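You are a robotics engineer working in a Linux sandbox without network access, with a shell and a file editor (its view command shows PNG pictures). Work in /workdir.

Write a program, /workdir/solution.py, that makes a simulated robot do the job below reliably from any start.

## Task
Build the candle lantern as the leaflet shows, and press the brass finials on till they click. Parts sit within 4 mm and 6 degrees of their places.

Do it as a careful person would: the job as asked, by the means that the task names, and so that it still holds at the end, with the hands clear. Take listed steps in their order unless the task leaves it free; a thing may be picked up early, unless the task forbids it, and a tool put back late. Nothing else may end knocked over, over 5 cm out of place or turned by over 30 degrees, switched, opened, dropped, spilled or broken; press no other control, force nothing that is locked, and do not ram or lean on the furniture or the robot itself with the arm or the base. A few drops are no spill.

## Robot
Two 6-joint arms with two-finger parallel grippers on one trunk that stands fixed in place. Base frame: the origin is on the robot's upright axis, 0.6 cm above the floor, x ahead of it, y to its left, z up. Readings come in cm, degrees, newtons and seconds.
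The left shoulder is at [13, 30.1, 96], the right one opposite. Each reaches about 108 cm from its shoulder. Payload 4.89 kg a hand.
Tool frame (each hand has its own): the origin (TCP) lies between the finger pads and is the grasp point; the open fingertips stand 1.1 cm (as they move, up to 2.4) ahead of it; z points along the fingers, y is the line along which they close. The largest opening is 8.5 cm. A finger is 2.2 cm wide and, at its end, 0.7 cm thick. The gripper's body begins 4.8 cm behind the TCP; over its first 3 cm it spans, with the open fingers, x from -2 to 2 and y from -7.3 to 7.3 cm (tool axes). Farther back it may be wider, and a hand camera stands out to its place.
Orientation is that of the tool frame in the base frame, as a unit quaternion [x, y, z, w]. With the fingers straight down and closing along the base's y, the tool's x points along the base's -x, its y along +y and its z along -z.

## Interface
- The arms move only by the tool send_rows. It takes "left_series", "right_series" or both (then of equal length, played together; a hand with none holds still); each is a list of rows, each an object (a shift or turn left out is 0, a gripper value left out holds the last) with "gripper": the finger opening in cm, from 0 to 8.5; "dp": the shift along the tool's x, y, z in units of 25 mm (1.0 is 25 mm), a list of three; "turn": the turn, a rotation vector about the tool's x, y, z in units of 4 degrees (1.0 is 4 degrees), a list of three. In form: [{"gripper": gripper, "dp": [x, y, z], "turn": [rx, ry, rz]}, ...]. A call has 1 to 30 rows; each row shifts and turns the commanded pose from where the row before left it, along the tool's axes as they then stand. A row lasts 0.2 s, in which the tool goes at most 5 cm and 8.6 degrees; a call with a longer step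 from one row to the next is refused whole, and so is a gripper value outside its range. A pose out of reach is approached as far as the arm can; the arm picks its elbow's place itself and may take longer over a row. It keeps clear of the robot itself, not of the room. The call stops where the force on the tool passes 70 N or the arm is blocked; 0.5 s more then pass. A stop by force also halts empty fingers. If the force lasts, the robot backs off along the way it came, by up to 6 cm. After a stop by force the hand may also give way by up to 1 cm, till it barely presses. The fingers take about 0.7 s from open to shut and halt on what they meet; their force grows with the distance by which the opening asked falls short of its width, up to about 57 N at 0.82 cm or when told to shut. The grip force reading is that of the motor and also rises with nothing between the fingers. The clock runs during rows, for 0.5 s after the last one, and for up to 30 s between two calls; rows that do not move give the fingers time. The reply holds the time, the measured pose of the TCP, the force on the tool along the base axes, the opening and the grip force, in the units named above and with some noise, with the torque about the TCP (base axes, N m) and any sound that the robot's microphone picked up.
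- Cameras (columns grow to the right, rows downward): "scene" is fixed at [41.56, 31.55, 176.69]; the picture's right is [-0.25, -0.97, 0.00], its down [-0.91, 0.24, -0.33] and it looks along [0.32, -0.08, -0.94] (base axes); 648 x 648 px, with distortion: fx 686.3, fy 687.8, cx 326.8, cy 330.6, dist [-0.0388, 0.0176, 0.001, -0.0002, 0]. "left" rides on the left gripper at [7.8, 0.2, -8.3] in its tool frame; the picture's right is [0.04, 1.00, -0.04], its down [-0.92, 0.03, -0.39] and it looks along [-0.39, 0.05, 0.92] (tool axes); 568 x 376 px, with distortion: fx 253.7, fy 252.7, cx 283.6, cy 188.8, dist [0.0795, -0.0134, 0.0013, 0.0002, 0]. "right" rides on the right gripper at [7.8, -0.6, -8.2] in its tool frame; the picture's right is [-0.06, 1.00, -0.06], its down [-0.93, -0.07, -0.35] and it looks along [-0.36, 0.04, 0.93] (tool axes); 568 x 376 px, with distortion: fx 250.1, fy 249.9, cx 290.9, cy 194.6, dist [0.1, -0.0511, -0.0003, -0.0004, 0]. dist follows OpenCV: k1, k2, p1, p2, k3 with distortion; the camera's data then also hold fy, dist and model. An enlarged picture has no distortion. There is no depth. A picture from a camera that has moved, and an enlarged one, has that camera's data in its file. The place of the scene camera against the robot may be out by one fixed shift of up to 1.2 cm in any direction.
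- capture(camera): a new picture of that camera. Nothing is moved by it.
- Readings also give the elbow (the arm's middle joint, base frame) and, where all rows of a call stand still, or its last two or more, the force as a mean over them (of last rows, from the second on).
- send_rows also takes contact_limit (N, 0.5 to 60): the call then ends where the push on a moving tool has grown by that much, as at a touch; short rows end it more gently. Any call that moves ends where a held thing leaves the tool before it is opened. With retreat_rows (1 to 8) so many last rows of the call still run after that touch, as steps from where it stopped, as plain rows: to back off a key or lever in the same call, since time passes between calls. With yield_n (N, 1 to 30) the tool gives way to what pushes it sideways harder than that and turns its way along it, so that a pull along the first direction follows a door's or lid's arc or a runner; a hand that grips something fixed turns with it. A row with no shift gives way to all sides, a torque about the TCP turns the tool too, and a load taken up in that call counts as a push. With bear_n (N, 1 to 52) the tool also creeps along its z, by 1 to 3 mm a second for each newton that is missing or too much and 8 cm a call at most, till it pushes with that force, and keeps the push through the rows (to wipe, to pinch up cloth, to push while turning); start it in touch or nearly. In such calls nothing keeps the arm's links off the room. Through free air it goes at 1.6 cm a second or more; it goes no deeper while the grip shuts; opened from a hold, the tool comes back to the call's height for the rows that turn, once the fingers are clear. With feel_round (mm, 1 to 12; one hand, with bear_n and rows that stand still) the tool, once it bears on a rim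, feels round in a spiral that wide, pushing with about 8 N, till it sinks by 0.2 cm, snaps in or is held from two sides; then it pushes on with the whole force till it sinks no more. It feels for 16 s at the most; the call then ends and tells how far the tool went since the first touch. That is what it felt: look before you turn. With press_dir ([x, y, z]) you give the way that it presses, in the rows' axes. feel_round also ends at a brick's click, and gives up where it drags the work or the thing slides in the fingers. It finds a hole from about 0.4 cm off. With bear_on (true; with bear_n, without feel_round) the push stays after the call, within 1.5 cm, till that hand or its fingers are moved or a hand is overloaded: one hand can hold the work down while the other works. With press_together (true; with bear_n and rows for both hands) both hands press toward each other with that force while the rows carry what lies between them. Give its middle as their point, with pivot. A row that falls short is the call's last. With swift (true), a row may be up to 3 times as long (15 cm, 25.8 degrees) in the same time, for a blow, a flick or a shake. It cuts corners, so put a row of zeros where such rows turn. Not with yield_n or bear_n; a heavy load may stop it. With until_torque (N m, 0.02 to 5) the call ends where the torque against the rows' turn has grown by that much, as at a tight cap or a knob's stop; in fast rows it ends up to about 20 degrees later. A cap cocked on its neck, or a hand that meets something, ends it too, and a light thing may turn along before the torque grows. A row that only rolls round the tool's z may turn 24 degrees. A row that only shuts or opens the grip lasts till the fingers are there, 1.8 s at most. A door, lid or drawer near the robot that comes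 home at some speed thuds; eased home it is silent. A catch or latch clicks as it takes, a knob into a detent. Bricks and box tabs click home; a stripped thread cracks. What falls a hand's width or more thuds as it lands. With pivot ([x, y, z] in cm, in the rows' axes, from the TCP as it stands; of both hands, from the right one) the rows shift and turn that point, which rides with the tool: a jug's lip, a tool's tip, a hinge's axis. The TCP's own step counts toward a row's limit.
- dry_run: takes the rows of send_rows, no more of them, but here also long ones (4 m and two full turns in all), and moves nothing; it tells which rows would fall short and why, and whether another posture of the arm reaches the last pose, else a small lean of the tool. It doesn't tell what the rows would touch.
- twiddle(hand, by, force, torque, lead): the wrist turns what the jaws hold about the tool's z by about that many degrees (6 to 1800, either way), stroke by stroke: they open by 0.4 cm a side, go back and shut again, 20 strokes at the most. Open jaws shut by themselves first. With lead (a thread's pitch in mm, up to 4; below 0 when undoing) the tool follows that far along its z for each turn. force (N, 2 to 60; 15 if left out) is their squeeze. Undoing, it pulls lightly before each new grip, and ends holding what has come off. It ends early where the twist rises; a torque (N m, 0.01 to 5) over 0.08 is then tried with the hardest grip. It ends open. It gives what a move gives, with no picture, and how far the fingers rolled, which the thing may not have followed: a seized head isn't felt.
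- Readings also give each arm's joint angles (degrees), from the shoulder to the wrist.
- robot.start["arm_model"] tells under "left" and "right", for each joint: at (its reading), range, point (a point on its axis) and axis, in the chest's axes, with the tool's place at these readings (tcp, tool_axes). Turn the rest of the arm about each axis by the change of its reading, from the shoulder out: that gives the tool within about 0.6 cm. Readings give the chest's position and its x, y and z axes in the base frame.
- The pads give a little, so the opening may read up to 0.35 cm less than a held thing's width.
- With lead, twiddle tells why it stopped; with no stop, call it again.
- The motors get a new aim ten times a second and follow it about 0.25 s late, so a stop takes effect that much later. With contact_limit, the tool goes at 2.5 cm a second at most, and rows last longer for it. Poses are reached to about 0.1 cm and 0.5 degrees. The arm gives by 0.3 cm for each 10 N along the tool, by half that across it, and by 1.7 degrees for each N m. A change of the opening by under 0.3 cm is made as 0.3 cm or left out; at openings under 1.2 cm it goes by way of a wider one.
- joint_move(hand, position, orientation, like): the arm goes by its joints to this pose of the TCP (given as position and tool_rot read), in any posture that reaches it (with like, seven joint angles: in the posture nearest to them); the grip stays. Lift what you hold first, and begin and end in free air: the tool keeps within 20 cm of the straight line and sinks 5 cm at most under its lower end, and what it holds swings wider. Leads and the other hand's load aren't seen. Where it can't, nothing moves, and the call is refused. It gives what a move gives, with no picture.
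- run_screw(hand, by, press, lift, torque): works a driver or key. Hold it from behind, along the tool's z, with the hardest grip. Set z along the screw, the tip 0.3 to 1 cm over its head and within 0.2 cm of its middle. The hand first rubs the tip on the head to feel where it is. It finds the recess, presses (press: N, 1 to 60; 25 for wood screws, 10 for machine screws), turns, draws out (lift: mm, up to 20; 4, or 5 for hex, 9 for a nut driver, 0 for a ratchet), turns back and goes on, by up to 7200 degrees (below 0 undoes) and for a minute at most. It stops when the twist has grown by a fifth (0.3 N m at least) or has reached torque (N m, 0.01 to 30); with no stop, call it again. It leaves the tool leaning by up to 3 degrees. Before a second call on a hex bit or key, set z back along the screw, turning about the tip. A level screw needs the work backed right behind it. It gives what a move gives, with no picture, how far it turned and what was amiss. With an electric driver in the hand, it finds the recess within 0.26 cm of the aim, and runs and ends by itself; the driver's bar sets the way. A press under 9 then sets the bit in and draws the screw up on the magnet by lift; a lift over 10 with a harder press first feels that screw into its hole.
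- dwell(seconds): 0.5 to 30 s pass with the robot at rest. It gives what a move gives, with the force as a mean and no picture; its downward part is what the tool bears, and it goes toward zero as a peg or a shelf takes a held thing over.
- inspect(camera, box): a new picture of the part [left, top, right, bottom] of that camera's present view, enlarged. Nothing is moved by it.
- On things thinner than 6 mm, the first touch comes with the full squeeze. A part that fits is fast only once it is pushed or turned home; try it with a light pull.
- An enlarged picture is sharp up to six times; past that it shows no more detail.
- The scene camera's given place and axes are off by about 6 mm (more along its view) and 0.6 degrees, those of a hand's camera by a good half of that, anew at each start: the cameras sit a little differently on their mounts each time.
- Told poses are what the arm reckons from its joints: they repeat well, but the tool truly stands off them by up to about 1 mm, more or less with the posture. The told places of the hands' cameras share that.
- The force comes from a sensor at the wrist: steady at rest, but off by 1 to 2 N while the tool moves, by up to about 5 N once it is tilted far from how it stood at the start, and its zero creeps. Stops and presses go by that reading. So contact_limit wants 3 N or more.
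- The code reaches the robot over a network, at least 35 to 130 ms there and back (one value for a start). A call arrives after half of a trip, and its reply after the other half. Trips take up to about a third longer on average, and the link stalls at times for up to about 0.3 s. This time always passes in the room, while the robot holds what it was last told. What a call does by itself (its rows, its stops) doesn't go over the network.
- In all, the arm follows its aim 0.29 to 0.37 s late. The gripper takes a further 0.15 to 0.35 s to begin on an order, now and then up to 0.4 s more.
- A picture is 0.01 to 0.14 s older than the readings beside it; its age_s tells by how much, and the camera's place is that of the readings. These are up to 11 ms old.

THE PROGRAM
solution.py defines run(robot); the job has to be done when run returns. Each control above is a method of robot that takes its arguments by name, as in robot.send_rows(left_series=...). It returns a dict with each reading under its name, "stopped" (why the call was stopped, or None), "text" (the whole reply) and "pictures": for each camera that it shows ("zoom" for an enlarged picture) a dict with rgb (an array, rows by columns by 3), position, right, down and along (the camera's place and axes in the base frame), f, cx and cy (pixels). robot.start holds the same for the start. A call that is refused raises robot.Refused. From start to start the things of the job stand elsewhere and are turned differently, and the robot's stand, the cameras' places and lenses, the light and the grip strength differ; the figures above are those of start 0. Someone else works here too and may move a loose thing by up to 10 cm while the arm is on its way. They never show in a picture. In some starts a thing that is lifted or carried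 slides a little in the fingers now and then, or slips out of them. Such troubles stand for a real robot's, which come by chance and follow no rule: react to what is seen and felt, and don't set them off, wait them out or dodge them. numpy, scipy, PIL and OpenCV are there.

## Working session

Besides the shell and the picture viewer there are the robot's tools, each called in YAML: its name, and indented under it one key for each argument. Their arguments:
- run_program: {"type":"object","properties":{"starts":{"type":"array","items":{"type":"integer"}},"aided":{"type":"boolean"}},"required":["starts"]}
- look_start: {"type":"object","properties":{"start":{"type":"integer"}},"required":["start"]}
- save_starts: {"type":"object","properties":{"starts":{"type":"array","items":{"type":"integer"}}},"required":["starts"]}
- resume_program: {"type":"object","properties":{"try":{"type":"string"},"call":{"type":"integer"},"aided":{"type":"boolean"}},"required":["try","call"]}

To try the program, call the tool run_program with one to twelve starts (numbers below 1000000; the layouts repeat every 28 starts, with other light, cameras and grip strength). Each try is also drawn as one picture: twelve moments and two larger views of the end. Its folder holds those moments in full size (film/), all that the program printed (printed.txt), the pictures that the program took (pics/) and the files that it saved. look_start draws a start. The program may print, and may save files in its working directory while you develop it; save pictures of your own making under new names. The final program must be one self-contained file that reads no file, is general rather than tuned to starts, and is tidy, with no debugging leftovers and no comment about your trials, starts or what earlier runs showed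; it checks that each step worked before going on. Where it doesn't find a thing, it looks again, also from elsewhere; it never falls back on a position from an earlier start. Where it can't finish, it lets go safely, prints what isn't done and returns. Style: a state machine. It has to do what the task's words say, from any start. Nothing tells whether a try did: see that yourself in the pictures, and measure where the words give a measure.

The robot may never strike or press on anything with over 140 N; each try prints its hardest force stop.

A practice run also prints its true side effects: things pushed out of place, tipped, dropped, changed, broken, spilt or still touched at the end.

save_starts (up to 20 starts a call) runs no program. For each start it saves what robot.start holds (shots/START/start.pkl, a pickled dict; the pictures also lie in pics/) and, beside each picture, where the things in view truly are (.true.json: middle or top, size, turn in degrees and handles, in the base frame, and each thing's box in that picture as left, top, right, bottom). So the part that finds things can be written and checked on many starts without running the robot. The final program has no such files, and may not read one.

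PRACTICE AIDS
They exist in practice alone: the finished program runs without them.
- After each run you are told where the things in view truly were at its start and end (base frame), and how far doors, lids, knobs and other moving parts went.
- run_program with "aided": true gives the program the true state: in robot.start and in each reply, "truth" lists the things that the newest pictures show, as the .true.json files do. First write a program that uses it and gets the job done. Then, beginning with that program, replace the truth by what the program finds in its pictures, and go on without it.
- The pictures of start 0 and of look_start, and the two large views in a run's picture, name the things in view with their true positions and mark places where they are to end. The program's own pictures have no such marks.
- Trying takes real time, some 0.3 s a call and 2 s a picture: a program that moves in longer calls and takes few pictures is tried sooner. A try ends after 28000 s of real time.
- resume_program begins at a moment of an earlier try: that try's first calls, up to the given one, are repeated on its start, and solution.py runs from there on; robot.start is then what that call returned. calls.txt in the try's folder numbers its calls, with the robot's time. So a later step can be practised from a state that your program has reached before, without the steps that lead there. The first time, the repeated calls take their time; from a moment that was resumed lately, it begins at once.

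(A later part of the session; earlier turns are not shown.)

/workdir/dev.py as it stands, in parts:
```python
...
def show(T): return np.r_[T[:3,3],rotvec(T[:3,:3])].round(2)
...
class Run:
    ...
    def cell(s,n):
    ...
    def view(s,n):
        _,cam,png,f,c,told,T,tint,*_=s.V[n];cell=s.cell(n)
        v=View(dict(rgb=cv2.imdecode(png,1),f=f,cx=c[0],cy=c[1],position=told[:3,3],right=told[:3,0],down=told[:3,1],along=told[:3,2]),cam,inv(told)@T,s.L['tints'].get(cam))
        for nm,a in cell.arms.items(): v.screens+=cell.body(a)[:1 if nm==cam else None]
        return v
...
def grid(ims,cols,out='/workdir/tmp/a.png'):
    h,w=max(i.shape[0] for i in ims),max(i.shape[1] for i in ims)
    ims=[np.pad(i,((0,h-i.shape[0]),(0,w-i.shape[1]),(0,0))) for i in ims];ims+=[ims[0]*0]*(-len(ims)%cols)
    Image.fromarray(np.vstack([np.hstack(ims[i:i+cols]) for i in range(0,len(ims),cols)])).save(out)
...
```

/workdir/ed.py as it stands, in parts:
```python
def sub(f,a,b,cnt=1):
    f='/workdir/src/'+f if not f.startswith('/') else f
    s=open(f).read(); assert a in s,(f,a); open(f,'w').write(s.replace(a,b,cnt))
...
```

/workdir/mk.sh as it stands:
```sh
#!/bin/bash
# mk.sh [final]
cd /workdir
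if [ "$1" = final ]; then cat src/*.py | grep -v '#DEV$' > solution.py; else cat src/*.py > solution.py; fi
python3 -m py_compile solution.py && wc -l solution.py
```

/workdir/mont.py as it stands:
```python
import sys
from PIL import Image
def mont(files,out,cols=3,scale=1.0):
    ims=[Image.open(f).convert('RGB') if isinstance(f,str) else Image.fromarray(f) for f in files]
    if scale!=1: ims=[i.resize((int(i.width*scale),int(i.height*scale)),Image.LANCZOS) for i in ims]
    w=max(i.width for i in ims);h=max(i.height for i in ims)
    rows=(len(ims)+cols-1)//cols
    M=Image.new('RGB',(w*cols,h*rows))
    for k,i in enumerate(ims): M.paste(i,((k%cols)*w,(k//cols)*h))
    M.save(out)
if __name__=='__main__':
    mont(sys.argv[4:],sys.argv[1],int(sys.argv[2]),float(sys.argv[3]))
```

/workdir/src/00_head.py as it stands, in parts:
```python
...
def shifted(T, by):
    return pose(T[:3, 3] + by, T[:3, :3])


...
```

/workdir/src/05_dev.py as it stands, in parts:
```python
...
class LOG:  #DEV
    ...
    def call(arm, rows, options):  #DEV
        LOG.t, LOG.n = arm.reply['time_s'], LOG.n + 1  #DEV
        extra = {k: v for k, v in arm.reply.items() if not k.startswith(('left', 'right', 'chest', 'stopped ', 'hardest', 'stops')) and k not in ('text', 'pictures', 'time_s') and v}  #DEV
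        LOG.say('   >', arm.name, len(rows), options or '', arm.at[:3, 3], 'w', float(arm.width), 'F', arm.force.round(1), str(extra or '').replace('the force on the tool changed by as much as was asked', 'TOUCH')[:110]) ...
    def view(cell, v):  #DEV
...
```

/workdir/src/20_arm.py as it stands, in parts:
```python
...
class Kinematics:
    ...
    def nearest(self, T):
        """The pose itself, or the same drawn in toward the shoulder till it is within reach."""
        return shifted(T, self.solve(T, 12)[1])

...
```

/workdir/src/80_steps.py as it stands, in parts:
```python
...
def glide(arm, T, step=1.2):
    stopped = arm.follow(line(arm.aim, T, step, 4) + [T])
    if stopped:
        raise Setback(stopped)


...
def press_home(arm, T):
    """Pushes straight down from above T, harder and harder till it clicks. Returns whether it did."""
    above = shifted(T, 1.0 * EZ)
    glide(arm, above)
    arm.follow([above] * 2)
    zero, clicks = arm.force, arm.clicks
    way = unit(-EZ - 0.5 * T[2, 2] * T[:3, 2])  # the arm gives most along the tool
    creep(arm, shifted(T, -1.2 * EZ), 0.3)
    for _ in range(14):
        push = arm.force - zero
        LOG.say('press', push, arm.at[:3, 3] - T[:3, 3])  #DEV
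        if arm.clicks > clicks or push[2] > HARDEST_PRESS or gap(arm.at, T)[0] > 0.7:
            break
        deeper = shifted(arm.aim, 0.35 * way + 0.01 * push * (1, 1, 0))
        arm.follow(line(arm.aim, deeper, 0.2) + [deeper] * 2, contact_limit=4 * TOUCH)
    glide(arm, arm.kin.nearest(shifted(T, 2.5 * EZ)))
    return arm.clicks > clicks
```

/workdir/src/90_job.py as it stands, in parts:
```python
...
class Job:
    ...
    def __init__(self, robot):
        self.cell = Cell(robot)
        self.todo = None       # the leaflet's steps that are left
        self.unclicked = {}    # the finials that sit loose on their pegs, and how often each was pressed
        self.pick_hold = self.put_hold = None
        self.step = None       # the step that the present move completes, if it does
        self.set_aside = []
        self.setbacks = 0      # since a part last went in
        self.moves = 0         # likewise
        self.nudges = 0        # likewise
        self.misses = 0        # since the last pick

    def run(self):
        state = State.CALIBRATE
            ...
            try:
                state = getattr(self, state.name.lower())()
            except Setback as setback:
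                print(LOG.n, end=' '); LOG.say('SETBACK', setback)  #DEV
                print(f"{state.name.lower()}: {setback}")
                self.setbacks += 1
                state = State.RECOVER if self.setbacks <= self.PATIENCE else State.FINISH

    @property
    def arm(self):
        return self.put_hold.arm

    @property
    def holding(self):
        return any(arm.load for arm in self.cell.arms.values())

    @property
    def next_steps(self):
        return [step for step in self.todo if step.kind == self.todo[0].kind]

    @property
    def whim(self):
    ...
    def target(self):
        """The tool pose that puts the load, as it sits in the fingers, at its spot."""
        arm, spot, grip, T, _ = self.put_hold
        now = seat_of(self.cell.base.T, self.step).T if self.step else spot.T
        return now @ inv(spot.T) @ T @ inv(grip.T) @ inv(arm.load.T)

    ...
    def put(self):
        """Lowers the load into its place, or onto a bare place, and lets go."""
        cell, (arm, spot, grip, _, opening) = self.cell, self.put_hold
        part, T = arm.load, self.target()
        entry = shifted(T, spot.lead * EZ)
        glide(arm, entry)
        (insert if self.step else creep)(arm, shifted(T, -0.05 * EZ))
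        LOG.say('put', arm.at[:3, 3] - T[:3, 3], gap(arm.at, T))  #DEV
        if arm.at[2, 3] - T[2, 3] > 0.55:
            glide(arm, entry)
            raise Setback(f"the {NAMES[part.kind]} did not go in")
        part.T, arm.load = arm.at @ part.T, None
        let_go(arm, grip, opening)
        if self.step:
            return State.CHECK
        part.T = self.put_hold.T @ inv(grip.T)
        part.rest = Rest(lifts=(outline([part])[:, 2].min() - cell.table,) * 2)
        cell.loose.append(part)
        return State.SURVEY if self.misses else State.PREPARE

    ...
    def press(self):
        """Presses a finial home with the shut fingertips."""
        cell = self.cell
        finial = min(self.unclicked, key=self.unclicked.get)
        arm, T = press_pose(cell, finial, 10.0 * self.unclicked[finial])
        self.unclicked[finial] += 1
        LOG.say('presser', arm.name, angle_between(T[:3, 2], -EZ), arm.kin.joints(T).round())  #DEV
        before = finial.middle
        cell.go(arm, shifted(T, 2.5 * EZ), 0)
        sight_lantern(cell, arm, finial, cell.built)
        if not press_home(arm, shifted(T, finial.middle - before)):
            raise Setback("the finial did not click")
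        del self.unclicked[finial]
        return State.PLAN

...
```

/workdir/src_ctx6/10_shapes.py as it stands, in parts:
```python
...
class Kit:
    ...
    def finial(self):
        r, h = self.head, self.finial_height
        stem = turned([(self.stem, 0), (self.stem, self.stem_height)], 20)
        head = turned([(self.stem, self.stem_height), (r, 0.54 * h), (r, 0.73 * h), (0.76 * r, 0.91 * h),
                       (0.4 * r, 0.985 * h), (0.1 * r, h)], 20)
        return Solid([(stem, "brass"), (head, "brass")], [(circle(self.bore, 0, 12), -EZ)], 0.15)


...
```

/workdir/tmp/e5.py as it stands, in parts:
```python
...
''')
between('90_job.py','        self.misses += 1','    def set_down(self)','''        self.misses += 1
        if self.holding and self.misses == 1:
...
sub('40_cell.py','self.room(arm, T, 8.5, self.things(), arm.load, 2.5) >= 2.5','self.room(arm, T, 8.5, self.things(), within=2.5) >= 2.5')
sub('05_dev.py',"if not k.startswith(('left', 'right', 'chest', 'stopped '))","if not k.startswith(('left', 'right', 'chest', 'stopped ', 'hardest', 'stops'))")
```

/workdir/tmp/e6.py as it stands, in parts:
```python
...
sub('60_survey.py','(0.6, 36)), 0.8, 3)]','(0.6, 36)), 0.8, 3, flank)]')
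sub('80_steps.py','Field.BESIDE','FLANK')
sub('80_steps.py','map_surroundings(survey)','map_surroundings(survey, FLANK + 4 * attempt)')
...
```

```bash
cd /workdir && cat > tmp/e.py <<'E'
exec(open('ed.py').read())
sub('80_steps.py', '''harder and harder till it clicks. Returns whether it did."""''', '''harder and harder till it clicks."""''')
sub('80_steps.py', '''    glide(arm, arm.kin.nearest(shifted(T, 2.5 * EZ)))
    return arm.clicks > clicks
''', '''    glide(arm, arm.kin.nearest(shifted(T, 2.5 * EZ)))
''')
sub('90_job.py', '''        self.misses = 0        # since the last pick
''', '''        self.misses = 0        # since the last pick
        self.old_clicks = 0    # those heard before the newest part was put on
''')
sub('90_job.py', '''    @property
    def next_steps(self):''', '''    @property
    def clicks(self):
        return sum(arm.clicks for arm in self.cell.arms.values())

    @property
    def next_steps(self):''')
sub('90_job.py', '''        part, T = arm.load, self.target()
        entry =''', '''        part, T, self.old_clicks = arm.load, self.target(), self.clicks
        entry =''')
sub('90_job.py', '''        """Presses a finial home with the shut fingertips."""''', '''        """Presses a finial home with the shut fingertips. An easy one may have clicked as it was put on."""''')
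sub('90_job.py', '''        if not press_home(arm, shifted(T, finial.middle - before)):
''', '''        press_home(arm, shifted(T, finial.middle - before))
        if self.clicks == self.old_clicks:
''')
sub('05_dev.py', """str(extra or '').replace('the force on the tool changed by as much as was asked', 'TOUCH')[:110])""", """extra.get('heard', ''), str(extra or '').replace('the force on the tool changed by as much as was asked', 'TOUCH')[:110])""")
E
python3 tmp/e.py && ./mk.sh && cat runs/025_start35/printed.txt && awk '$1>=168' runs/025_start35/log.txt | grep -v "   > " | cut -c1-330 | head -90
```

```text
2641 solution.py
tiers [ 0.034 -0.073]
175 carry: the part slipped out of the fingers
217 nudge: there is no way to bring a teal slat to its place
261 nudge: there is no way to bring a teal slat to its place
306 nudge: there is no way to bring a teal slat to its place
350 nudge: there is no way to bring a teal slat to its place
451 pick: the fingers touched something on their way to the teal slat
503 nudge: there is no way to bring a teal slat to its place
Not done: 1 x teal slat not put in, 4 x red slat not put in, 1 x top not put in, 4 x finial not put in.
t 1341 n 506 cpu 715
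168 321   lantern 0.86 0.9 pads [0.93, 122.0] [0.85, 125.0] [0.02, 0.06, -0.03, 0.01] [0.02, 0.04, 0.03, -0.03]
168 321   refit teal 0.25 [0.92, 70.0] [0.94, 78.0] [-0.02, 0.01, 0.03, -0.69, 0.1, 0.31]
168 321 PLAN cpu 88
168 321 move left teal teal [8.59, 1.1] [9.0, 1.1] [16.0, 70.0, 26.0, 101.0, 82.0, -67.0] [-5.0, 37.0, 84.0, 121.0, 81.0, -91.0] [-0.3, 0.0, 3.33, 0.0, 171.0, 0.0]
168 321 PICK cpu 90
170 330   refit teal 0.25 [1.0, 135.0] [-0.04, -0.04, 0.02, -0.48, -0.1, -0.2]
170 330   colour 0.95 0.74
174 337 CARRY cpu 90
175 339 SETBACK the part slipped out of the fingers
175 339 RECOVER cpu 91
176 341 SURVEY cpu 91
197 382   freer top 0.79 0.79 [0.0, -0.0, 0.0, 0.0, -0.01, -0.0]
197 382   freer red 0.61 0.65 [-0.08, 0.11, 0.06, 4.42, 0.74, -0.18]
197 382   freer red 0.73 0.73 [-0.01, -0.0, 0.03, 0.12, -0.37, -0.04]
197 382   freer red 0.72 0.73 [0.01, 0.0, 0.04, -0.08, 0.24, -0.02]
197 382   freer finial 0.85 0.87 [-0.04, -0.16, -0.04, -10.37, 2.64, -0.88]
197 382   freer finial 0.82 0.8 [-0.02, 0.13, 0.01, 3.82, 0.84, 2.24]
197 382   freer finial 0.74 0.72 [-0.02, -0.25, -0.0, -15.31, 1.39, 2.33]
197 382 likeliest [0.6, -1.07] [0.53, -0.97] [0.55, -1.02] [0.55, -1.02]
197 382   freer teal 0.48 0.59 [-0.15, -0.53, -0.26, -9.86, 2.5, -1.36]
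197 382   freer red 0.74 0.71 [-0.03, -0.11, 0.01, -3.58, -0.39, -0.27]
197 382   freer red 0.71 0.72 [0.02, 0.1, -0.02, 3.52, 0.09, -0.22]
197 382   freer teal 0.72 0.72 [0.01, 0.01, 0.01, -0.03, -0.01, -0.02]
197 382   freer red 0.76 0.76 [-0.0, -0.0, -0.0, -0.09, -0.02, 0.01]
197 382 stock 8 [('teal', [5.4, -31.0, 2.3], (0.72, 1228, 0.7, False)), ('red', [6.5, -29.7, 2.3], (0.77, 790, 0.51, False))] [('red', (0.61, 1211, 0.22, False)), ('teal', (0.5, 994, 0.44, False)), ('red', (0.6, 1216, 0.21, False)), ('teal', (0.43, 1111, 0.47, False)), ('red', (0.6, 1215, 0.22, False)), ('teal', (0.42, 1274, 0.5
204 422 closer finial 3 0.96 [-22.7, 18.59, 1.07, 35.29, 106.24, 107.13]
211 437 closer teal 3 0.94 [5.16, -30.92, 2.24, 16.71, 16.76, 89.26]
217 453 closer red 3 0.93 [6.45, -29.61, 2.26, 2.59, 2.43, 90.32]
217 453 PREPARE cpu 134
217 453 PLAN cpu 134
217 453 NUDGE cpu 138
217 453 SETBACK there is no way to bring a teal slat to its place
217 453 RECOVER cpu 151
218 473 SURVEY cpu 151
240 513   freer top 0.85 0.85 [-0.0, 0.0, -0.01, -0.01, -0.0, -0.0]
240 513   freer red 0.87 0.87 [0.01, -0.01, -0.04, -0.12, -0.16, 0.03]
240 513   freer red 0.77 0.77 [0.0, 0.01, -0.01, 0.22, 0.04, 0.01]
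240 513   freer red 0.79 0.81 [0.06, 0.05, 0.16, -0.33, -0.19, -0.12]
240 513   freer finial 0.86 0.9 [-0.26, -0.96, 0.57, -50.86, 30.31, 28.04]
240 513   freer finial 0.77 0.78 [0.0, -0.0, 0.0, -0.35, -0.04, -2.07]
240 513   freer teal 0.81 0.81 [-0.0, -0.0, -0.0, -0.17, 0.01, -0.02]
240 513   freer red 0.71 0.69 [0.04, 0.55, 0.49, -5.94, 2.94, -7.75]
240 513 stock 10 [] []
247 547 closer finial 3 0.95 [-22.7, 18.59, 1.06, 34.1, 106.32, 106.32]
255 564 closer teal 3 0.94 [5.18, -30.92, 2.21, 16.73, 16.87, 89.25]
261 579 closer red 3 0.94 [6.42, -29.66, 2.31, 2.79, 2.95, 90.17]
261 579 PREPARE cpu 179
261 579 PLAN cpu 179
261 579 NUDGE cpu 183
261 579 SETBACK there is no way to bring a teal slat to its place
261 579 RECOVER cpu 226
262 611 SURVEY cpu 226
283 650   freer top 0.86 0.86 [-0.0, -0.0, -0.0, 0.0, 0.01, -0.0]
283 650   freer red 0.84 0.84 [0.0, 0.0, -0.02, 0.05, -0.19, 0.01]
283 650   freer red 0.74 0.8 [-0.07, -0.05, 0.18, -0.9, -0.09, 0.15]
283 650   freer red 0.76 0.76 [0.01, 0.0, 0.03, 0.24, 0.2, 0.02]
283 650   freer finial 0.85 0.86 [0.0, 0.02, -0.0, -0.09, 0.04, -1.25]
283 650   freer finial 0.87 0.88 [0.0, 0.02, -0.0, 0.19, -0.03, 2.14]
283 650   freer finial 0.7 0.69 [-0.0, -0.02, -0.02, -1.26, 0.46, 1.82]
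283 650   freer teal 0.81 0.81 [-0.0, 0.0, 0.0, -0.07, -0.03, 0.05]
283 650   freer red 0.83 0.82 [0.06, -0.11, -0.19, -0.65, -2.58, 1.27]
283 650 stock 10 [] []
291 689 closer red 3 0.96 [-7.13, -29.61, 2.26, 0.02, -0.25, -90.05]
298 702 closer finial 3 0.98 [-22.71, 18.59, 1.06, 35.41, 106.51, 107.13]
306 722 closer teal 3 0.93 [5.17, -30.93, 2.2, 16.61, 16.89, 89.24]
306 722 PREPARE cpu 254
306 722 PLAN cpu 254
306 722 NUDGE cpu 259
306 722 SETBACK there is no way to bring a teal slat to its place
306 722 RECOVER cpu 402
307 754 SURVEY cpu 402
327 787   freer top 0.79 0.79 [0.0, 0.0, -0.0, -0.0, -0.06, -0.01]
327 787   freer red 0.75 0.75 [0.0, -0.0, 0.0, -0.01, -0.02, -0.0]
327 787   freer red 0.75 0.75 [0.01, 0.0, 0.04, -0.02, 0.24, 0.01]
327 787   freer finial 0.88 0.87 [-0.05, -0.12, -0.04, -13.72, 3.48, -1.32]
327 787   freer finial 0.82 0.83 [-0.01, 0.08, 0.0, 0.44, 0.28, -0.4]
327 787   freer finial 0.77 0.76 [0.01, -0.05, 0.03, -3.3, -0.39, -2.73]
327 787   freer teal 0.77 0.77 [0.01, 0.0, 0.0, 0.02, 0.02, 0.05]
327 787   freer red 0.78 0.78 [-0.01, -0.01, -0.01, -0.34, -0.05, 0.04]
327 787 stock 10 [] []
335 826 closer red 3 0.96 [-7.13, -29.58, 2.27, 0.02, -0.24, -90.06]
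342 839 closer finial 3 0.97 [-22.72, 18.59, 1.08, 42.18, 106.14, 111.17]
350 859 closer teal 3 0.94 [5.17, -30.93, 2.19, 16.53, 16.83, 89.24]
350 859 PREPARE cpu 430
350 859 PLAN cpu 430
350 859 NUDGE cpu 434
350 859 SETBACK there is no way to bring a teal slat to its place
350 859 RECOVER cpu 483
351 891 SURVEY cpu 483
372 932   freer top 0.84 0.84 [-0.0, 0.0, 0.0, 0.01, 0.01, 0.0]
```

```bash
cd /workdir && cat src/70_plan.py
```

```text
# ---------------------------------------------------------------- the leaflet's steps, and how parts can be held

# A part's place in the base's frame; how far above it the part enters; how far above it the fingers let go.
Step = collections.namedtuple("Step", "kind seat lead short")
Grip = collections.namedtuple("Grip", "T width back cost")


def leaflet_steps(kit, tiers):
    """The steps in the leaflet's order; within each, the far places come first."""
    corners = [np.array([a, b, 0]) * kit.pitch for a, b in QUADRANTS]
    steps = [Step("post", pose(corner), kit.tenon_length, 0) for corner in corners]
    steps.append(Step("candle", pose(), kit.ring_height, 0))
    for (tier, colour), yaw in itertools.product(enumerate(tiers), (90, 0, 180, 270)):
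        seat = pose(R=rot(EZ, yaw)) @ pose((0, -kit.pitch, (2 * tier + 1) * kit.slat_rise))
        steps.append(Step(colour, seat, kit.post_height - 2 * tier * kit.slat_rise, 0 if tier else 0.9))
    steps.append(Step("top", pose(kit.post_height * EZ, rot(EZ, 90)), kit.peg_length, 0))
    return steps + [Step("finial", pose(corner + (kit.post_height + kit.top_thick) * EZ),
                         kit.peg_length - kit.top_thick, 0.3) for corner in corners]


def symmetries(kind):
    """The turns that leave a part as it is."""
    if kind in SLATS:
        return np.array([pose()] + [pose(R=rot(axis, 180)) for axis in (EX, EY, EZ)])
    return np.array([pose(R=rot(EZ, yaw)) for yaw in range(0, 360, dict(base=360, top=180, post=90).get(kind, 15))])


def grip_at(solid, T, width, cost=0.0):
    """The grip with the tool at T in the part's frame; back is how far the tool must draw back to be clear."""
    return Grip(T, width, fingertip(width) - apply(inv(T), solid.vertices)[:, 2].min() + 0.9, cost)


def standoff(T, grip, share=1.0):
    return T @ pose(-share * grip.back * EZ)


@functools.cache
def grips(kit, kind):
    """The ways to hold a part. The fingers lean about the line along which they close."""
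    found = []

    def add(point, lean, depth, width, cost, aside=0.0, frame=np.eye(3)):
        R = frame @ rot(EY, lean) @ tool_down()
        found.append(grip_at(kit.solids[kind], pose(point + R @ (aside, 0, depth - fingertip(width)), R), width, cost))

    def skimming(lean, lowest, edge=PAD_HALF):
        """The depth at which the pads' lowest corner lies so far under the point."""
        return (lowest - edge * abs(math.sin(math.radians(lean)))) / math.cos(math.radians(lean))

    if kind == "base":
        for lean, yaw in itertools.product((0, -8, 8, -16, 16, 24), range(0, 360, 15)):
            add(kit.ring_height * EZ, lean, skimming(lean, 0.6), 2 * kit.ring_out, 0.3 * abs(lean), frame=rot(EZ, yaw))
    elif kind == "post":
        for lean, depth in itertools.product(range(-130, 131, 10), (1.3, 0.85, 0.3)):
            add((kit.post_height - 1.8) * EZ, lean, depth, 2 * kit.post_half, 0.15 * abs(lean) + 10 * (1.3 - depth))
        for lean, depth in itertools.product((-120, -105, -90, -75, -60, 60, 75, 90, 105, 120), (0.85, 0.5)):
            add(2.5 * EZ, lean, depth, 2 * kit.post_half, 30 - 10 * depth)
    elif kind == "candle":
        for lean, below in itertools.product(range(-130, 131, 10), (2.0, 5.0)):
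            if below < 3 or abs(lean) > 55:
                add((kit.candle_height - below) * EZ, lean, 1.0, 2 * kit.candle_radius, 0.15 * abs(lean) + below)
    elif kind == "top":
        for lean, roll in itertools.product(range(-40, 41, 10), range(-30, 31, 10)):
            add(kit.handle_height * EZ, lean, 1.0, 2 * kit.handle_radius, 0.15 * abs(lean) + 0.6 * abs(roll),
                frame=rot(EX, roll))
    elif kind == "finial":
        for lean, (depth, aside) in itertools.product(range(-150, 151, 10), ((0.8, 0), (0.6, 0), (0.55, 0.45))):
            add((kit.finial_height - kit.head) * EZ, lean, depth, 2 * kit.head,
                0.1 * abs(lean) + 20 * (0.8 - depth) + 10 * aside, aside * np.sign(lean * (abs(lean) - 90)))
        for skew, (depth, aside) in itertools.product(range(-54, 55, 18), ((0.8, 0), (0.54, 0.45), (0.54, -0.45))):
            across, rim = rot(EY, skew) @ EZ, -np.sign(skew) * kit.stem * EX
            crown = (kit.finial_height - kit.head) * EZ + kit.head * across
            add((crown + rim) / 2, 0, depth, (crown - rim) @ across, 30 + 0.5 * abs(skew) + 20 * abs(aside), aside,
                rot(EY, skew) @ rot(EX, 90))
    else:
        for lean, x, depth in itertools.product(range(-45, 46, 9), range(-2, 3), (1.3, 0.85, 0.5)):
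            add(np.array([x, 0, kit.waist]), lean, depth, 2 * kit.slat_thick,
                0.15 * abs(lean) + 1.5 * abs(x) + 20 * (1.3 - depth))
        for lean, x in itertools.product((-18, 0, 18), (-1, 1)):
            add(np.array([x * (kit.slat_half - 0.5), 0, kit.slat_rise]), lean, 0.55, 2 * kit.slat_thick, 26)
        for lean, z, depth in itertools.product(range(54, 127, 18), (-1, 0, 1), (1.3, 0.7)):
            add(np.array([kit.slat_half, 0, z]), lean, depth, 2 * kit.slat_thick, 50 - 15 * depth)
        for lean, (x, half) in itertools.product(range(-60, 61, 15), ((0, kit.waist), (kit.slat_half - 0.8, kit.slat_rise))):
            corner = np.sign(lean) * 0.5 * PAD_HALF
            add(np.array([x, 0, 0]), lean, skimming(lean, kit.slat_thick - 0.1, abs(corner)), 2 * half,
                0.3 * abs(lean), aside=corner, frame=rot(EX, -90))
    return found


# ---------------------------------------------------------------- planning the moves

# A pose of a part; the straight way that it needs above that; the loose part that lies there, if any.
Spot = collections.namedtuple("Spot", "T lead cost part", defaults=(0.0, None))
Hold = collections.namedtuple("Hold", "arm spot grip T opening")

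# The ways to set a part down for a new grip: its turn, the range of its headings, the cost.
UPENDED, ON_SIDE = rot(EY, 90), rot(EX, 90)
SLAT_STANDS = ((np.eye(3), 180, 0), (UPENDED, 180, 25), (ON_SIDE, 180, 5))
STANDS = dict(base=(), top=((np.eye(3), 180, 0),), post=((np.eye(3), 90, 25), (ON_SIDE, 360, 10)),
              candle=((np.eye(3), 1, 0), (UPENDED, 360, 25)), finial=((np.eye(3), 1, 0), (UPENDED, 360, 10)),
              teal=SLAT_STANDS, red=SLAT_STANDS)


def spot_of(cell, part):
    """Where a loose part lies. A round one is taken as rolled so that its y is level."""
    R, points = part.T[:3, :3], apply(part.T, probes(part.solid))
    if part.kind in ROUND:
        R = rot(EZ, heading(R[:, 2])) @ rot(EY, angle_between(R[:, 2], EZ))
    leads = [2.4 if part.kind == "post" else 1.7]
    leads += [rise + 0.9 for rise in np.arange(0, 14, 0.6) if clearance(points + rise * EZ, 0.0, cell.built, 0.3) < 0.3]
    return Spot(pose(part.T[:3, 3], R), max(leads), 0.0, part)


def seat_of(base, step):
    return Spot(shifted(base @ step.seat, step.short * EZ), step.lead - step.short + 0.6)


def bare_places(cell, kind):
    """A few places with room for such a part: best amid the mat and well away from all else, last beside the mat."""
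    corners = cell.ground[-1].solid.vertices[:, :2]
    low, high = corners.min(0), corners.max(0)
    grid = np.array([(x, y, 0.9) for x in np.arange(low[0], high[0]) for y in np.arange(low[1] - 7, high[1] + 7)])
    points, inward = apply(cell.mat, grid), np.minimum(grid[:, :2] - low, high - grid[:, :2])
    beside = inward[:, 1] < 0
    room = np.min([t.solid.distance(apply(inv(t.T), points), 12) for t in cell.things()]
                  + [field.distance(points) - 2 * beside for field in cell.fields] + [abs(inward).min(1) + 0.5], axis=0)
    needed = dict(top=8.5, post=6.5, finial=2.5).get(kind, 4.8)
    drawback = 0.3 * abs(grid[:, 0] - low[0] - 10) + 8 * beside
    for _ in range(7):
        best = np.argmax(np.where(room < needed, -np.inf, room.clip(0, needed + 2) - drawback))
        if room[best] < needed:
            return
        room[np.linalg.norm(points - points[best], axis=1) < 9] = 0
        yield np.r_[points[best, :2], cell.table - MAT_THICKNESS * beside[best]]


def resting(solid, R, place):
    """The pose in which a solid, turned by R, has its middle over a place and its lowest point level with it."""
    return pose(place - np.r_[(R @ solid.centre)[:2], (solid.vertices @ R[2]).min()], R)


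def resting_spots(cell, kind):
    """Poses in which a part can be set down."""
    return [Spot(resting(cell.kit.solids[kind], rot(EZ, yaw) @ turn, place), 1.5,
                 cost + 2 * rank + 60 * (place[2] < cell.table))
            for rank, place in enumerate(bare_places(cell, kind)) for turn, headings, cost in STANDS[kind]
            for yaw in range(0, headings, 30)]


class Planner:
    """Finds the cheapest way to bring a part to a goal, setting it down for a new grip where need be.

    costs holds, for each spot, arm, grip and symmetry, what it costs to hold the part there like that.
    At first it only tells of reach; clearance is looked into for the entries that a best way uses.
    """

    REGRIP, UNTESTED, MOST_MOVES = 60.0, 5.0, 4

    def __init__(self, cell, kind, starts, goals, held=None, whim=0.0):
        """Starts are spots; or there are none, and held is the arm and the grip that hold the part now."""
        self.cell, self.kind, self.held = cell, kind, held
        self.only = starts[0].part if len(starts) == 1 else None  # a part is never in its own way
        self.arms = list(cell.arms.values())
        self.grips = grips(cell.kit, kind) + ([held[1]] if held else [])
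        self.spots = starts + goals + resting_spots(cell, kind)
        self.starts, self.goals = np.arange(len(starts)), len(starts) + np.arange(len(goals))
        self.openings = {}
        self.tools = (np.array([s.T for s in self.spots])[:, None, None] @ symmetries(kind)
                      @ np.array([g.T for g in self.grips])[:, None])
        spot, grip, turn = np.nonzero((self.tools[..., 2, 2] < 0.05) & (abs(self.tools[..., 2, 1]) < 0.6))
        tools = np.array([self.tools[spot, grip, turn]] * 3)
        tools[1, :, 2, 3] += np.array([s.lead for s in self.spots])[spot]
        tools[2, :, :3, 3] -= np.array([g.back for g in self.grips])[grip, None] * tools[0, :, :3, 2]
        shared = (np.array([g.cost for g in self.grips])[grip] + np.array([s.cost for s in self.spots])[spot]) / 2
        shared += self.UNTESTED + 12 * (1 + tools[0, :, 2, 2]) + 10 * abs(tools[0, :, 2, 1])
        shared += 20 * (0.5 - tools[0, :, 2, :3] @ unit(cell.mounts["left"][:3, 3] - 4 * EZ)).clip(0)  # a low camera
        for T in cell.misgrips:
            offset = inv(T) @ tools[0]
            shared += 50 * (np.linalg.norm(offset[:, :3, 3], axis=1) < 5) * (abs(offset[:, 1, 1]) > 0.9)
        self.costs = np.full((len(self.spots), len(self.arms)) + self.tools.shape[1:3], np.inf)
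        for k, arm in enumerate(self.arms):
            self.costs[spot, k, grip, turn] = (shared + arm.kin.strain(tools).max(0) + 4 * cell.trespass(arm, tools[0])
                                               + whim * cell.random.random(len(spot)))

    def best_way(self):
        """The entries of costs along the cheapest way, from the first pick to the last release; or None."""
        costs = self.costs.min(3).reshape(len(self.spots), -1)
        lying, holding = np.full(len(costs), np.inf), np.full(costs.shape[1], np.inf)
        lying[self.starts] = 0
        if self.held:
            holding[(self.arms.index(self.held[0]) + 1) * len(self.grips) - 1] = 0
        layers = []
        for move in range(self.MOST_MOVES):
            picks = lying[:, None] + costs
            releases = (picks.min(0) if move or not self.held else holding) + costs
            lying = releases.min(1) + self.REGRIP
            layers.append((picks.argmin(0), releases.argmin(1), lying[self.goals]))
            lying[:self.goals[-1] + 1] = np.inf
        totals = np.array([layer[2] for layer in layers])
        if totals.min() == np.inf:
            return None
        last, goal = np.unravel_index(totals.argmin(), totals.shape)
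        way, spot = [], self.goals[goal]
        for picked_at, held_by, _ in layers[last::-1]:
            arm, grip = divmod(held_by[spot], len(self.grips))
            way = [(s, arm, grip, self.costs[s, arm, grip].argmin()) for s in (picked_at[held_by[spot]], spot)] + way
            spot = way[0][0]
        self.total = totals.min()  #DEV
        return way[1:] if self.held else way

    def tightness(self, entry):
        """What the lack of room costs for an entry. Notes the best opening for it."""
        cell, (arm, spot, grip, T, _) = self.cell, self.hold(entry)
        things = cell.things(but=spot.part or self.only)
        corners = apply(T, fingers(round(grip.width, 1)).vertices)
        if clearance(corners, 0.0, cell.ground) < 0.03 or cell.arm_room(arm, T, things, 0.3) < 0.2:
            return np.inf
        room = -np.inf
        for spare in (0.9, 0.55, 0.35):
            if room < min(spare, 0.5):
                free = min(cell.hand_room(T, grip.width + 2 * spare, things, 0.6), spare + 0.05)
                if free > room + 0.03:
                    room, self.openings[entry] = free, grip.width + 2 * spare
        for share in (0.5, 1.0):
            room = cell.hand_room(standoff(T, grip, share), self.openings[entry], things, room)
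        if room < 0.03 or cell.arm_room(arm, standoff(T, grip), things, 0.3) < 0.2:
            return np.inf
        part, others = Thing(cell.kit.solids[self.kind], spot.T), [t for t in cell.loose if t in things]
        for height in np.arange(spot.lead, 0, -1.2):
            above = shifted(T, height * EZ)
            if (cell.arm_room(arm, above, things, 0.3) < 0.2 or cell.hand_room(above, grip.width, things, 0.1) < 0.03
                    or clearance(apply(part.T, probes(part.solid)) + height * EZ, 0.0, others, 0) < -0.18):
                return np.inf
        return 60 * max(0.5 - room, 0)

    def hold(self, entry):
        spot, arm, grip, turn = entry
        return Hold(self.arms[arm], self.spots[spot], self.grips[grip], self.tools[spot, grip, turn],
                    self.openings.get(entry))

    def reachable(self, entry):
        """Whether the hand can get to an entry from above, both empty and with the part."""
        arm, spot, grip, T, opening = self.hold(entry)
        part = Thing(self.cell.kit.solids[self.kind], spot.T, self.kind)
        things = self.cell.things(but=spot.part or self.only)
        aloft = arm.kin.nearest(shifted(T, (self.cell.table + 32 - T[2, 3]) * EZ))
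        return (self.cell.route(arm, standoff(T, grip), aloft, opening, things + [part]) is not None
                and (not spot.lead or self.cell.route(arm, shifted(T, spot.lead * EZ), aloft, grip.width, things,
                                                      part.at(inv(T) @ spot.T)) is not None))

    def first_move(self):
        """The holds for the pick (unless the part is held) and the release of the first move; or None."""
        tested, reached = set(), set()
        while (way := self.best_way()) is not None:
            order = [way[0], way[-1]] + way
            entry = next((e for e in order if e not in tested), None)
            if entry is not None:
                tested.add(entry)
                self.costs[entry] += self.tightness(entry) - self.UNTESTED
                continue
            entry = next((e for e in order if e not in reached), None)
            if entry is None:
                self.way, self.tested = way, tested  #DEV
                return [self.hold(e) for e in way[:1 if self.held else 2]]
            reached.add(entry)
            if not self.reachable(entry):
                self.costs[entry] = np.inf
        self.tested = tested  #DEV
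        return None


def lantern_at(kit, base, steps):
    return [Thing(kit.solids[step.kind], base @ step.seat, step.kind) for step in steps]


def base_place(cell, steps):
    """A pose near the base's own at which all slats are within reach, and the loose parts in the way there."""
    kind = steps[5].kind
    entries = np.array([shifted(s.seat, (s.lead + 1) * EZ) for s in steps if s.kind == kind])
    easy = np.array([g.T for g in grips(cell.kit, kind) if g.T[2, 2] < -0.94 and g.cost < 6])
    tools = (entries[:, None, None] @ symmetries(kind)[[0, 3]] @ easy[:, None]).reshape(len(entries), -1, 4, 4)
    start, points, options = cell.base.T, probes(cell.base.solid), []
    for shift, toward, yaw in itertools.product((0, 1.5, 3, 4.2), range(90, 271, 30), (0, -8, 8, -16, 16, -24, 24)):
        T = start @ pose(rot(EZ, toward) @ EX * shift, rot(EZ, yaw))
        strain = np.min([arm.kin.strain(T @ tools).min(1) for arm in cell.arms.values()], axis=0).max()
        if strain < np.inf:
            if not shift and not yaw:
                return start, []
            swept = np.vstack([apply(P, points) for P in line(start, T, 1.5, 8)])
            in_way = [part for part in cell.loose if clearance(swept, 0.0, [part]) < 0.4]
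            options.append((3 * strain + 1.5 * shift + 0.6 * abs(yaw) + 40 * len(in_way), T, in_way))
    return min(options, key=lambda option: option[0])[1:] if options else (start, [])


def hemmed_in(cell, base, steps):
    """The loose parts that could no longer be picked once the lantern has grown on a base at this pose."""
    ahead = copy.copy(cell)
    for part in cell.loose:
        if np.linalg.norm((part.middle - base[:3, 3])[:2]) < 21:
            turn = [step.kind for step in steps].index(part.kind)
            ahead.built = [cell.base.at(base)] + lantern_at(cell.kit, base, steps[:turn])
            ahead.loose = [other for other in cell.loose if other.kind in [step.kind for step in steps[turn:]]]
            goals = [seat_of(base, step) for step in steps if step.kind == part.kind]
            if Planner(ahead, part.kind, [spot_of(ahead, part)], goals).first_move() is None:
                yield part


def move_aside(cell, part, whim=0.0, held=None):
    """The first move that takes a part to a free place well away from the lantern and from where it is."""
    goals = [spot for spot in resting_spots(cell, part.kind)
             if gap(spot.T, cell.base.T)[0] > 16 and (held or gap(spot.T, part.T)[0] > 4)]
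    starts = [] if held else [spot_of(cell, part)]
    return Planner(cell, part.kind, starts, goals, held, whim).first_move() if goals else None



def ways_out(cell, part):
    """The level shifts that would take a cramped part into the open and not to the desk's edge, the best first."""
    things, options = cell.things(but=part), []
    front = cell.ground[-1].solid.vertices[:, 0].min()

    def room(shift):
        moved = part.at(shifted(part.T, shift + 0.3 * EZ))
        return cell.part_room(moved, things, 4) if cell.part_room(moved, cell.ground) > -0.3 else -np.inf

    at_first, x = room(0), apply(inv(cell.mat), part.middle)[0]
    if at_first > 2.5 or outline([part])[:, 2].min() > cell.table + 3:
        return []
    for yaw in range(0, 360, 15):
        way = cell.base.T[:3, :3] @ rot(EZ, yaw) @ EX
        for length in range(1, 18):
            free, nearer = room(length * way), -length * way @ cell.mat[:3, 0]
            if free < min(at_first, 0.4) - 0.15 or nearer > max(x - front - 5, 0.5):
                break
            if free > at_first + 1.5 and length % 2:
                options.append((0.2 * length + 0.2 * max(nearer, 0) - free, length * way))
    return [shift for _, shift in sorted(options, key=lambda option: option[0])]


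def nudge_stroke(cell, part):
    """An arm, and the tool poses between which its shut fingertips push a part into the open; or None."""
    things, points = cell.things(but=part), apply(part.T, probes(part.solid)) - part.middle
    for aside, shift in itertools.product(sorted(np.linspace(-3, 3, 15), key=abs), ways_out(cell, part)):
        way, across = unit(shift), np.cross(EZ, unit(shift))
        off = abs(points @ across - aside)
        tip = part.middle + aside * across + ((points[off < 1.6] @ way).min(initial=0) - 1.9) * way
        tip[2] += points[:, 2].min() + 0.2
        if off.min() > 0.3 or clearance(tip[None], 0.0, things) < 0.9:
            continue
        for lean, side, roll in itertools.product((10, 25, 35, 50), range(0, 360, 45), (90, -90, 0, 180)):
            R = tool_down(heading(way) + roll, lean, heading(way) + side)
            start = pose(tip - np.r_[fingertip(0) * R[:2, 2], (fingers(0).vertices @ R[2]).min()], R)
            end = shifted(start, shift + 0.8 * way)
            for arm in cell.arms.values():
                if (arm.kin.strain(np.array([start, end])).max() < np.inf
                        and all(cell.room(arm, shifted(start, z * EZ), 0, things + [part]) > 0.1 for z in range(5))
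                        and all(cell.room(arm, T, 0, things) > 0.1 for T in line(start, end, 1.0))):
                    return arm, start, end
    return None
```

```bash
cd /workdir && awk '$1>=372' runs/025_start35/log.txt | grep -v "   > \|freer" | cut -c1-250 | head -50; cat dev.py | head -120; cat tmp/fallen.py
```

```text
372 932 stock 10 [] []
380 973 closer red 3 0.95 [-7.14, -29.6, 2.3, -0.02, -0.29, -90.08]
387 986 closer finial 3 0.98 [-22.73, 18.59, 1.05, 39.0, 106.38, 109.0]
395 1007 closer teal 3 0.93 [5.17, -30.93, 2.21, 16.51, 16.84, 89.25]
395 1007 PREPARE cpu 514
395 1007 PLAN cpu 514
395 1007 NUDGE cpu 519
395 1007 nudge left [88.78, -5.26, 79.61, 172.73, 6.37, 11.08] [87.61, 10.5, 79.61, 172.73, 6.37, 11.08]
401 1038 SURVEY cpu 520
422 1078 likeliest [0.49, -0.92] [0.46, -1.01] [0.53, -1.06] [0.49, -0.93]
422 1078 stock 8 [('teal', [5.3, -29.3, 2.3], (0.78, 1410, 0.76, False))] [('red', (0.76, 1416, -0.2, False)), ('red', (0.25, 1035, 0.18, False)), ('red', (0.27, 1061, 0.21, False)), ('red', (0.24, 1038, 0.27, False)), ('red', (0.23, 1043, 0.28, Fals
430 1123 closer red 3 0.96 [-7.12, -29.62, 2.27, 0.04, -0.33, -90.06]
437 1136 closer finial 3 0.98 [-22.71, 18.58, 1.04, 41.94, 106.24, 110.99]
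445 1157 closer teal 3 0.91 [5.21, -29.26, 2.22, -16.79, 16.3, -87.21]
445 1157 PREPARE cpu 599
445 1157 PLAN cpu 599
445 1157 move left teal None [48.74, 1.8] [45.0, 1.8] [4.0, 74.0, 29.0, 91.0, 42.0, -77.0] [-26.0, 36.0, 137.0, 214.0, 72.0, -19.0] [-2.77, 0.0, 2.23, 0.0, 135.0, 0.0]
445 1157 PICK cpu 601
448 1167   refit teal 0.25 [0.99, 116.0] [-0.09, 0.0, 0.09, 0.07, -0.21, -0.11]
448 1167   colour 0.93 0.68
451 1173 SETBACK the fingers touched something on their way to the teal slat
451 1173 RECOVER cpu 601
452 1180 SURVEY cpu 601
474 1216 stock 9 [('red', [6.5, -29.6, 2.3], (0.82, 648, 0.38, False))] []
482 1253 closer red 3 0.96 [-7.12, -29.59, 2.24, 0.06, -0.11, -90.01]
489 1266 closer finial 3 0.97 [-22.73, 18.59, 1.06, 38.98, 106.33, 109.19]
497 1287 closer teal 3 0.91 [5.1, -29.26, 2.23, -14.58, 14.17, -87.86]
503 1302 closer red 3 0.95 [6.43, -29.58, 2.27, -0.3, 0.04, -89.41]
503 1302 PREPARE cpu 628
503 1302 PLAN cpu 628
503 1302 NUDGE cpu 631
503 1302 SETBACK there is no way to bring a teal slat to its place
503 1302 FINISH cpu 715
import glob,pickle,sys,time,json,os
for _f in sorted(glob.glob('/workdir/src/*.py')): exec(compile(open(_f).read(),_f,'exec'))
from PIL import Image
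from rect import hcat,vcat,loadpic
from mont import mont
np.set_printoptions(precision=3,suppress=True,linewidth=170)
def draw(view,things,scenery=(),k=1.5,text=''):
    im=cv2.resize(view.rgb,None,fx=k,fy=k,interpolation=cv2.INTER_CUBIC)
    for t in traces_of([(x,view) for x in things],list(scenery),0.2):
        s=t.match(np.zeros(len(t.points)),0.05)[1]
        for p,q in zip((view.project(t.points)+.5)*k-.5,s): cv2.circle(im,tuple(np.rint(p*16).astype(int)),14,(0,255,0) if q>.25 else (255,0,255),-1,cv2.LINE_AA,4)
    cv2.putText(im,text,(5,20),0,0.6,(255,255,0),2)
    return im
def show(T): return np.r_[T[:3,3],rotvec(T[:3,:3])].round(2)
from scipy.spatial import cKDTree
class Dims:
    "dev: free part sizes"
    def __init__(s,things,kind,names,scale):
        s.things,s.kind,s.names,s.scale=things,kind,names,scale;s.used=np.zeros(len(names));s.build()
    def solid(s):
        k=Kit.__new__(Kit);k.scale=s.scale
        for n,v in Kit.SIZES.items(): setattr(k,n,v*s.scale)
        return k.slat(s.kind) if s.kind in('teal','red') else getattr(k,s.kind)()
    def build(s):
        so=s.solid()
        for t in s.things:t.solid=so
        s.alt=[]
        for n in s.names:
            Kit.SIZES[n]+=1e-5;s.alt.append(cKDTree(s.solid().edges[:,:3]));Kit.SIZES[n]-=1e-5
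    def slope(s,tr):
        J=np.zeros((len(tr.points),len(s.names)))
        if any(tr.thing is t for t in s.things):
            x=apply(inv(tr.thing.T),tr.points);pl=tr.pull@tr.thing.T[:3,:3]
            for k,a in enumerate(s.alt):
                d,i=a.query(x);J[:,k]=np.where(d<1e-3,((a.data[i]-x)*pl).sum(1)/1e-5*0.2,0)
        return J
    def move(s,step):
        s.used+=step
        for n,d in zip(s.names,step):Kit.SIZES[n]+=d*0.2
        s.build()
    def __str__(s): return ', '.join(f'{n}={Kit.SIZES[n]:.3f}' for n in s.names)
def shotview(s,cam='scene'):
    p=dict(pickle.load(open(f'shots/{s}/start.pkl','rb'))['pictures'][cam])
    K=np.array([[p['f'],0,p['cx']],[0,p['fy'],p['cy']],[0,0,1]]);K2=K.copy();K2[1,1]=p['f']
    p['rgb']=cv2.undistort(p['rgb'],K,np.array(p['dist']),None,K2);return View(p,cam,np.eye(4))
class FakeRobot:
    class Refused(Exception): pass
    def __init__(s,start): s.start=start
SURV=[0,1,2,3,4,5,6,7,8,37,10,11,12,13,14,15,16,17,57]
def survey_log(s):
    "-> cell (calibrated), {tag:[views]}"
    f=sorted(glob.glob(f'/workdir/runs/00[89]_start{s}/log.pkl')+glob.glob(f'/workdir/runs/010_start{s}/log.pkl'))[0]
    L=pickle.load(open(f,'rb'));cell=Cell(FakeRobot(L['start']));cell.kit=Kit(L['scale']);cell.corrections=L['corrections']
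    set_base(cell,Thing(cell.kit.solids['base'],L['base'],'base'));V={}
    for tag,cam,png,f,c,told,st in L['views']:
        v=View(dict(rgb=cv2.imdecode(png,1),f=f,cx=c[0],cy=c[1],position=told[:3,3],right=told[:3,0],down=told[:3,1],along=told[:3,2]),cam,cell.corrections[cam])
        for n,a in cell.arms.items():
            a.at,a.joints,a.width=st[n];a.aim=a.at.copy();v.screens+=cell.body(a)[:1 if n==cam else None]
        V.setdefault(tag,[]).append(v)
    for v in [V['cal'][1],V['onlook'][0],V['onlook'][-1]]: learn_tint(cell,v)
    for vs in V.values():
        for v in vs: v.mat_tint=cell.mat_tints[v.camera]
    return cell,V
LC=np.array([(190,190,170),(120,60,20),(0,160,170),(220,0,0),(80,30,90),(130,170,255),(255,255,255),(255,190,0),(0,255,0),(0,0,0),(255,0,255)],np.uint8)
def labels(v):
    im=LC[np.argmax(list(v.colours.values()),0)];im[v.screened]//=2;return im
def truth(s): return json.load(open(f'/workdir/shots/{s}/pics/000_scene.true.json'))['things']
def found_cell(s):
    L=pickle.load(open(f'/workdir/tmp/cell{s}.pkl','rb'));cell=Cell(FakeRobot(L['start']));cell.kit=Kit(L['scale'])
    set_base(cell,Thing(cell.kit.solids['base'],L['base'],'base'))
    found,LT,tiers,F,m=pickle.load(open(f'/workdir/tmp/found{s}.pkl','rb'))
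    th=[Thing(cell.kit.solids[k],T,k,rest=fixrest(r)) for k,T,r in found]
    cell.fixtures=[t for t in th if t.kind=='rack']+[Thing(Solid([(block((-21,21),(0,29.7),(-.2,0)),"")],spacing=.8),LT,'leaflet')]
    cell.loose=[t for t in th if t.kind!='rack']
    for d in F:
        f=Field.__new__(Field);f.__dict__=d;cell.fields.append(f)
    cell.ground=[slab(cell,*DESK,(-40,-MAT_THICKNESS)),slab(cell,*m,(-2,0))]
    return cell,tiers
def fixrest(r):
    if r[2][1]>10: return ANYHOW
    return Rest((r[0],r[0]) if np.isscalar(r[0]) else r[0],r[1],r[2])
class Run:
    def __init__(s,name):
        s.dir=sorted(glob.glob(f'/workdir/runs/{name}' if isinstance(name,str) else f'/workdir/runs/*_start{name}'))[-1]
        s.L=pickle.load(open(s.dir+'/log.pkl','rb'));s.V={v[0]:v for v in s.L['views']};s.kit=Kit(s.L['scale'])
    def cell(s,n):
        L=s.L;cell=Cell(FakeRobot(L['start']));cell.kit=s.kit;cell.mat=L['mat'];cell.corrections=dict(L['corrections']);cell.mat_tints=L['tints']
        cell.ground=[Thing(Solid([(g,'')],spacing=20),cell.mat) for g in L['ground']]
        for d in L['fields']:
            f=Field.__new__(Field);f.__dict__=d;cell.fields.append(f)
        v=s.V[max(k for k in s.V if k<=n)]
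        sol=dict(s.kit.solids,leaflet=Solid([(block((-21,21),(0,29.7),(-.2,0)),"")],spacing=.8))
        cell.fixtures,cell.built,cell.loose=[[Thing(sol[k],T.copy(),k,rest=r and fixrest(r)) for k,T,r in g] for g in v[9]]
        for nm,a in cell.arms.items(): a.at,a.joints,a.width=v[8][nm];a.aim=a.at.copy()
        return cell
    def view(s,n):
        _,cam,png,f,c,told,T,tint,*_=s.V[n];cell=s.cell(n)
        v=View(dict(rgb=cv2.imdecode(png,1),f=f,cx=c[0],cy=c[1],position=told[:3,3],right=told[:3,0],down=told[:3,1],along=told[:3,2]),cam,inv(told)@T,s.L['tints'].get(cam))
        for nm,a in cell.arms.items(): v.screens+=cell.body(a)[:1 if nm==cam else None]
        return v
    def replay(s,n):
        "cell at view n whose look() hands out the logged views from n on"
        cell=s.cell(n);it=iter(sorted(k for k in s.V if k>=n));cell.seen=[]
        def look(cam,*a):
            v=next(v for v in map(s.view,it) if v.camera==cam);cell.seen.append(v);return v
        cell.look=look;return cell
    def pics(s,ns,cols=3,k=1.0,over=True,out='/workdir/tmp/a.png'):
        ims=[]
        for n in ns:
            c=s.cell(n);v=s.view(n);im=draw(v,c.things() if over else [],c.things(),k*(1 if v.camera!='scene' else 376/648),f'{n} {v.camera}')
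            ims.append(im)
        grid(ims,cols,out)
def grid(ims,cols,out='/workdir/tmp/a.png'):
    h,w=max(i.shape[0] for i in ims),max(i.shape[1] for i in ims)
    ims=[np.pad(i,((0,h-i.shape[0]),(0,w-i.shape[1]),(0,0))) for i in ims];ims+=[ims[0]*0]*(-len(ims)%cols)
    Image.fromarray(np.vstack([np.hstack(ims[i:i+cols]) for i in range(0,len(ims),cols)])).save(out)
def events(r,state):
    "(call no of last view, kind) of the refits in a state"
    out={};st=None
    for l in open(r.dir+'/log.txt'):
from dev import *
ims=[]
for arg in sys.argv[1:]:
    name,kind,lo,hi=arg.split(':')
    r=Run(name)
    for b,c,views in surveys(r):
        if not int(lo)<=b<=int(hi): continue
        c.loose=[t for t in c.loose if not (t.kind==kind and (lies_on_base(c,t) or len(c.loose)==1))]
        L=c.fixtures[:1];fit(list(itertools.product(L,views)),[Play(L,.5,1)],c.things(),(1.,.5,.3));t0=time.time();s=Survey(c,views,c.things());f=s.complete([kind])
        print(name,b,round(time.time()-t0),[(t.middle.round(1),t.rest is ANYHOW,t.dbg) for t in f],len(REJ),[x[1] for x in REJ if x[1][0]>.6][:4]);REJ.clear()
        if f:
            c.loose+=f;pickle.dump((f[0].T,tuple(f[0].rest)),open(f'tmp/fall_{name}_{b}.pkl','wb'))
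            steps=leaflet_steps(c.kit,('teal','red'))[len(c.built)-1:]
            p=Planner(c,kind,[spot_of(c,f[0])],[seat_of(c.base.T,steps[0])]);m=p.first_move()
            print('   lead',p.spots[0].lead,'way',m and [(round(angle_between(p.hold(e).T[:3,2],-EZ)),p.hold(e).grip.cost) for e in p.way],len(p.tested),'aside',move_aside(c,f[0]) is not None)
```

```bash
cd /workdir && cat > tmp/x.py <<'E'
from dev import *
r=Run('025_start35')
ks=[k for k in sorted(r.V) if 190<=k<=217]
print([(k,r.V[k][1]) for k in ks])
ims=[]
for n in [195,207,209,211]:
    if n in r.V: ims.append(cv2.resize(r.view(n).rgb,None,fx=0.8,fy=0.8))
grid(ims,2)
c=r.cell(219)
for t in c.loose+c.fixtures+c.built[:1]: print(t.kind,show(inv(c.mat)@t.T),t.middle)
E
./py tmp/x.py
```

```text
[(190, 'left'), (193, 'right'), (195, 'scene'), (196, 'scene'), (197, 'scene'), (199, 'left'), (201, 'left'), (204, 'left'), (206, 'left'), (208, 'left'), (211, 'left'), (213, 'left'), (215, 'left'), (217, 'left')]
top [-13.76 -16.69   1.02   0.07  -0.05 128.18] [69.097 13.577 81.485]
red [-14.47  26.88   2.28  -0.21   0.53  90.26] [65.081 56.975 79.134]
red [ -7.1  -29.64   2.32   0.38   0.02 -90.01] [76.722  1.171 79.177]
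red [-10.49 -29.65   2.31  -0.11   0.3   89.82] [73.341  0.905 79.167]
finial [ -9.64   9.98   1.03  84.98 -25.3  -24.86] [70.585 39.376 77.93 ]
finial [  0.02  16.11   0.96  32.9  102.7  109.79] [81.006 48.405 77.903]
finial [ -11.39    0.29    1.04   36.74 -100.97 -106.42] [69.285 31.596 77.964]
finial [-22.7   18.59   1.07  35.29 106.24 107.13] [58.174 49.16  77.929]
teal [  5.16 -30.92   2.24  16.71  16.76  89.26] [89.045  0.827 79.1  ]
red [  6.47 -29.67   2.26   3.12   3.97  89.86] [90.257  2.172 79.114]
leaflet [ 11.43  -0.18  -0.62  46.75 -47.07 -80.91] [100.396  32.534  89.081]
rack [   0.78   26.95    0.1    -0.31    3.32 -179.84] [80.284 58.155 78.03 ]
base [ 0.06 -0.01  2.34  0.    0.   -0.06] [81.609 31.266 78.429]
```

```bash
cd /workdir && cat > tmp/x.py <<'E'
from dev import *
r=Run('025_start35')
ims=[]
for n in [195,206,208,211]:
    im=r.view(n).rgb; ims.append(cv2.resize(im,None,fx=420/im.shape[0],fy=420/im.shape[0]))
grid(ims,2)
E
./py tmp/x.py
```

```text
(no output)
```

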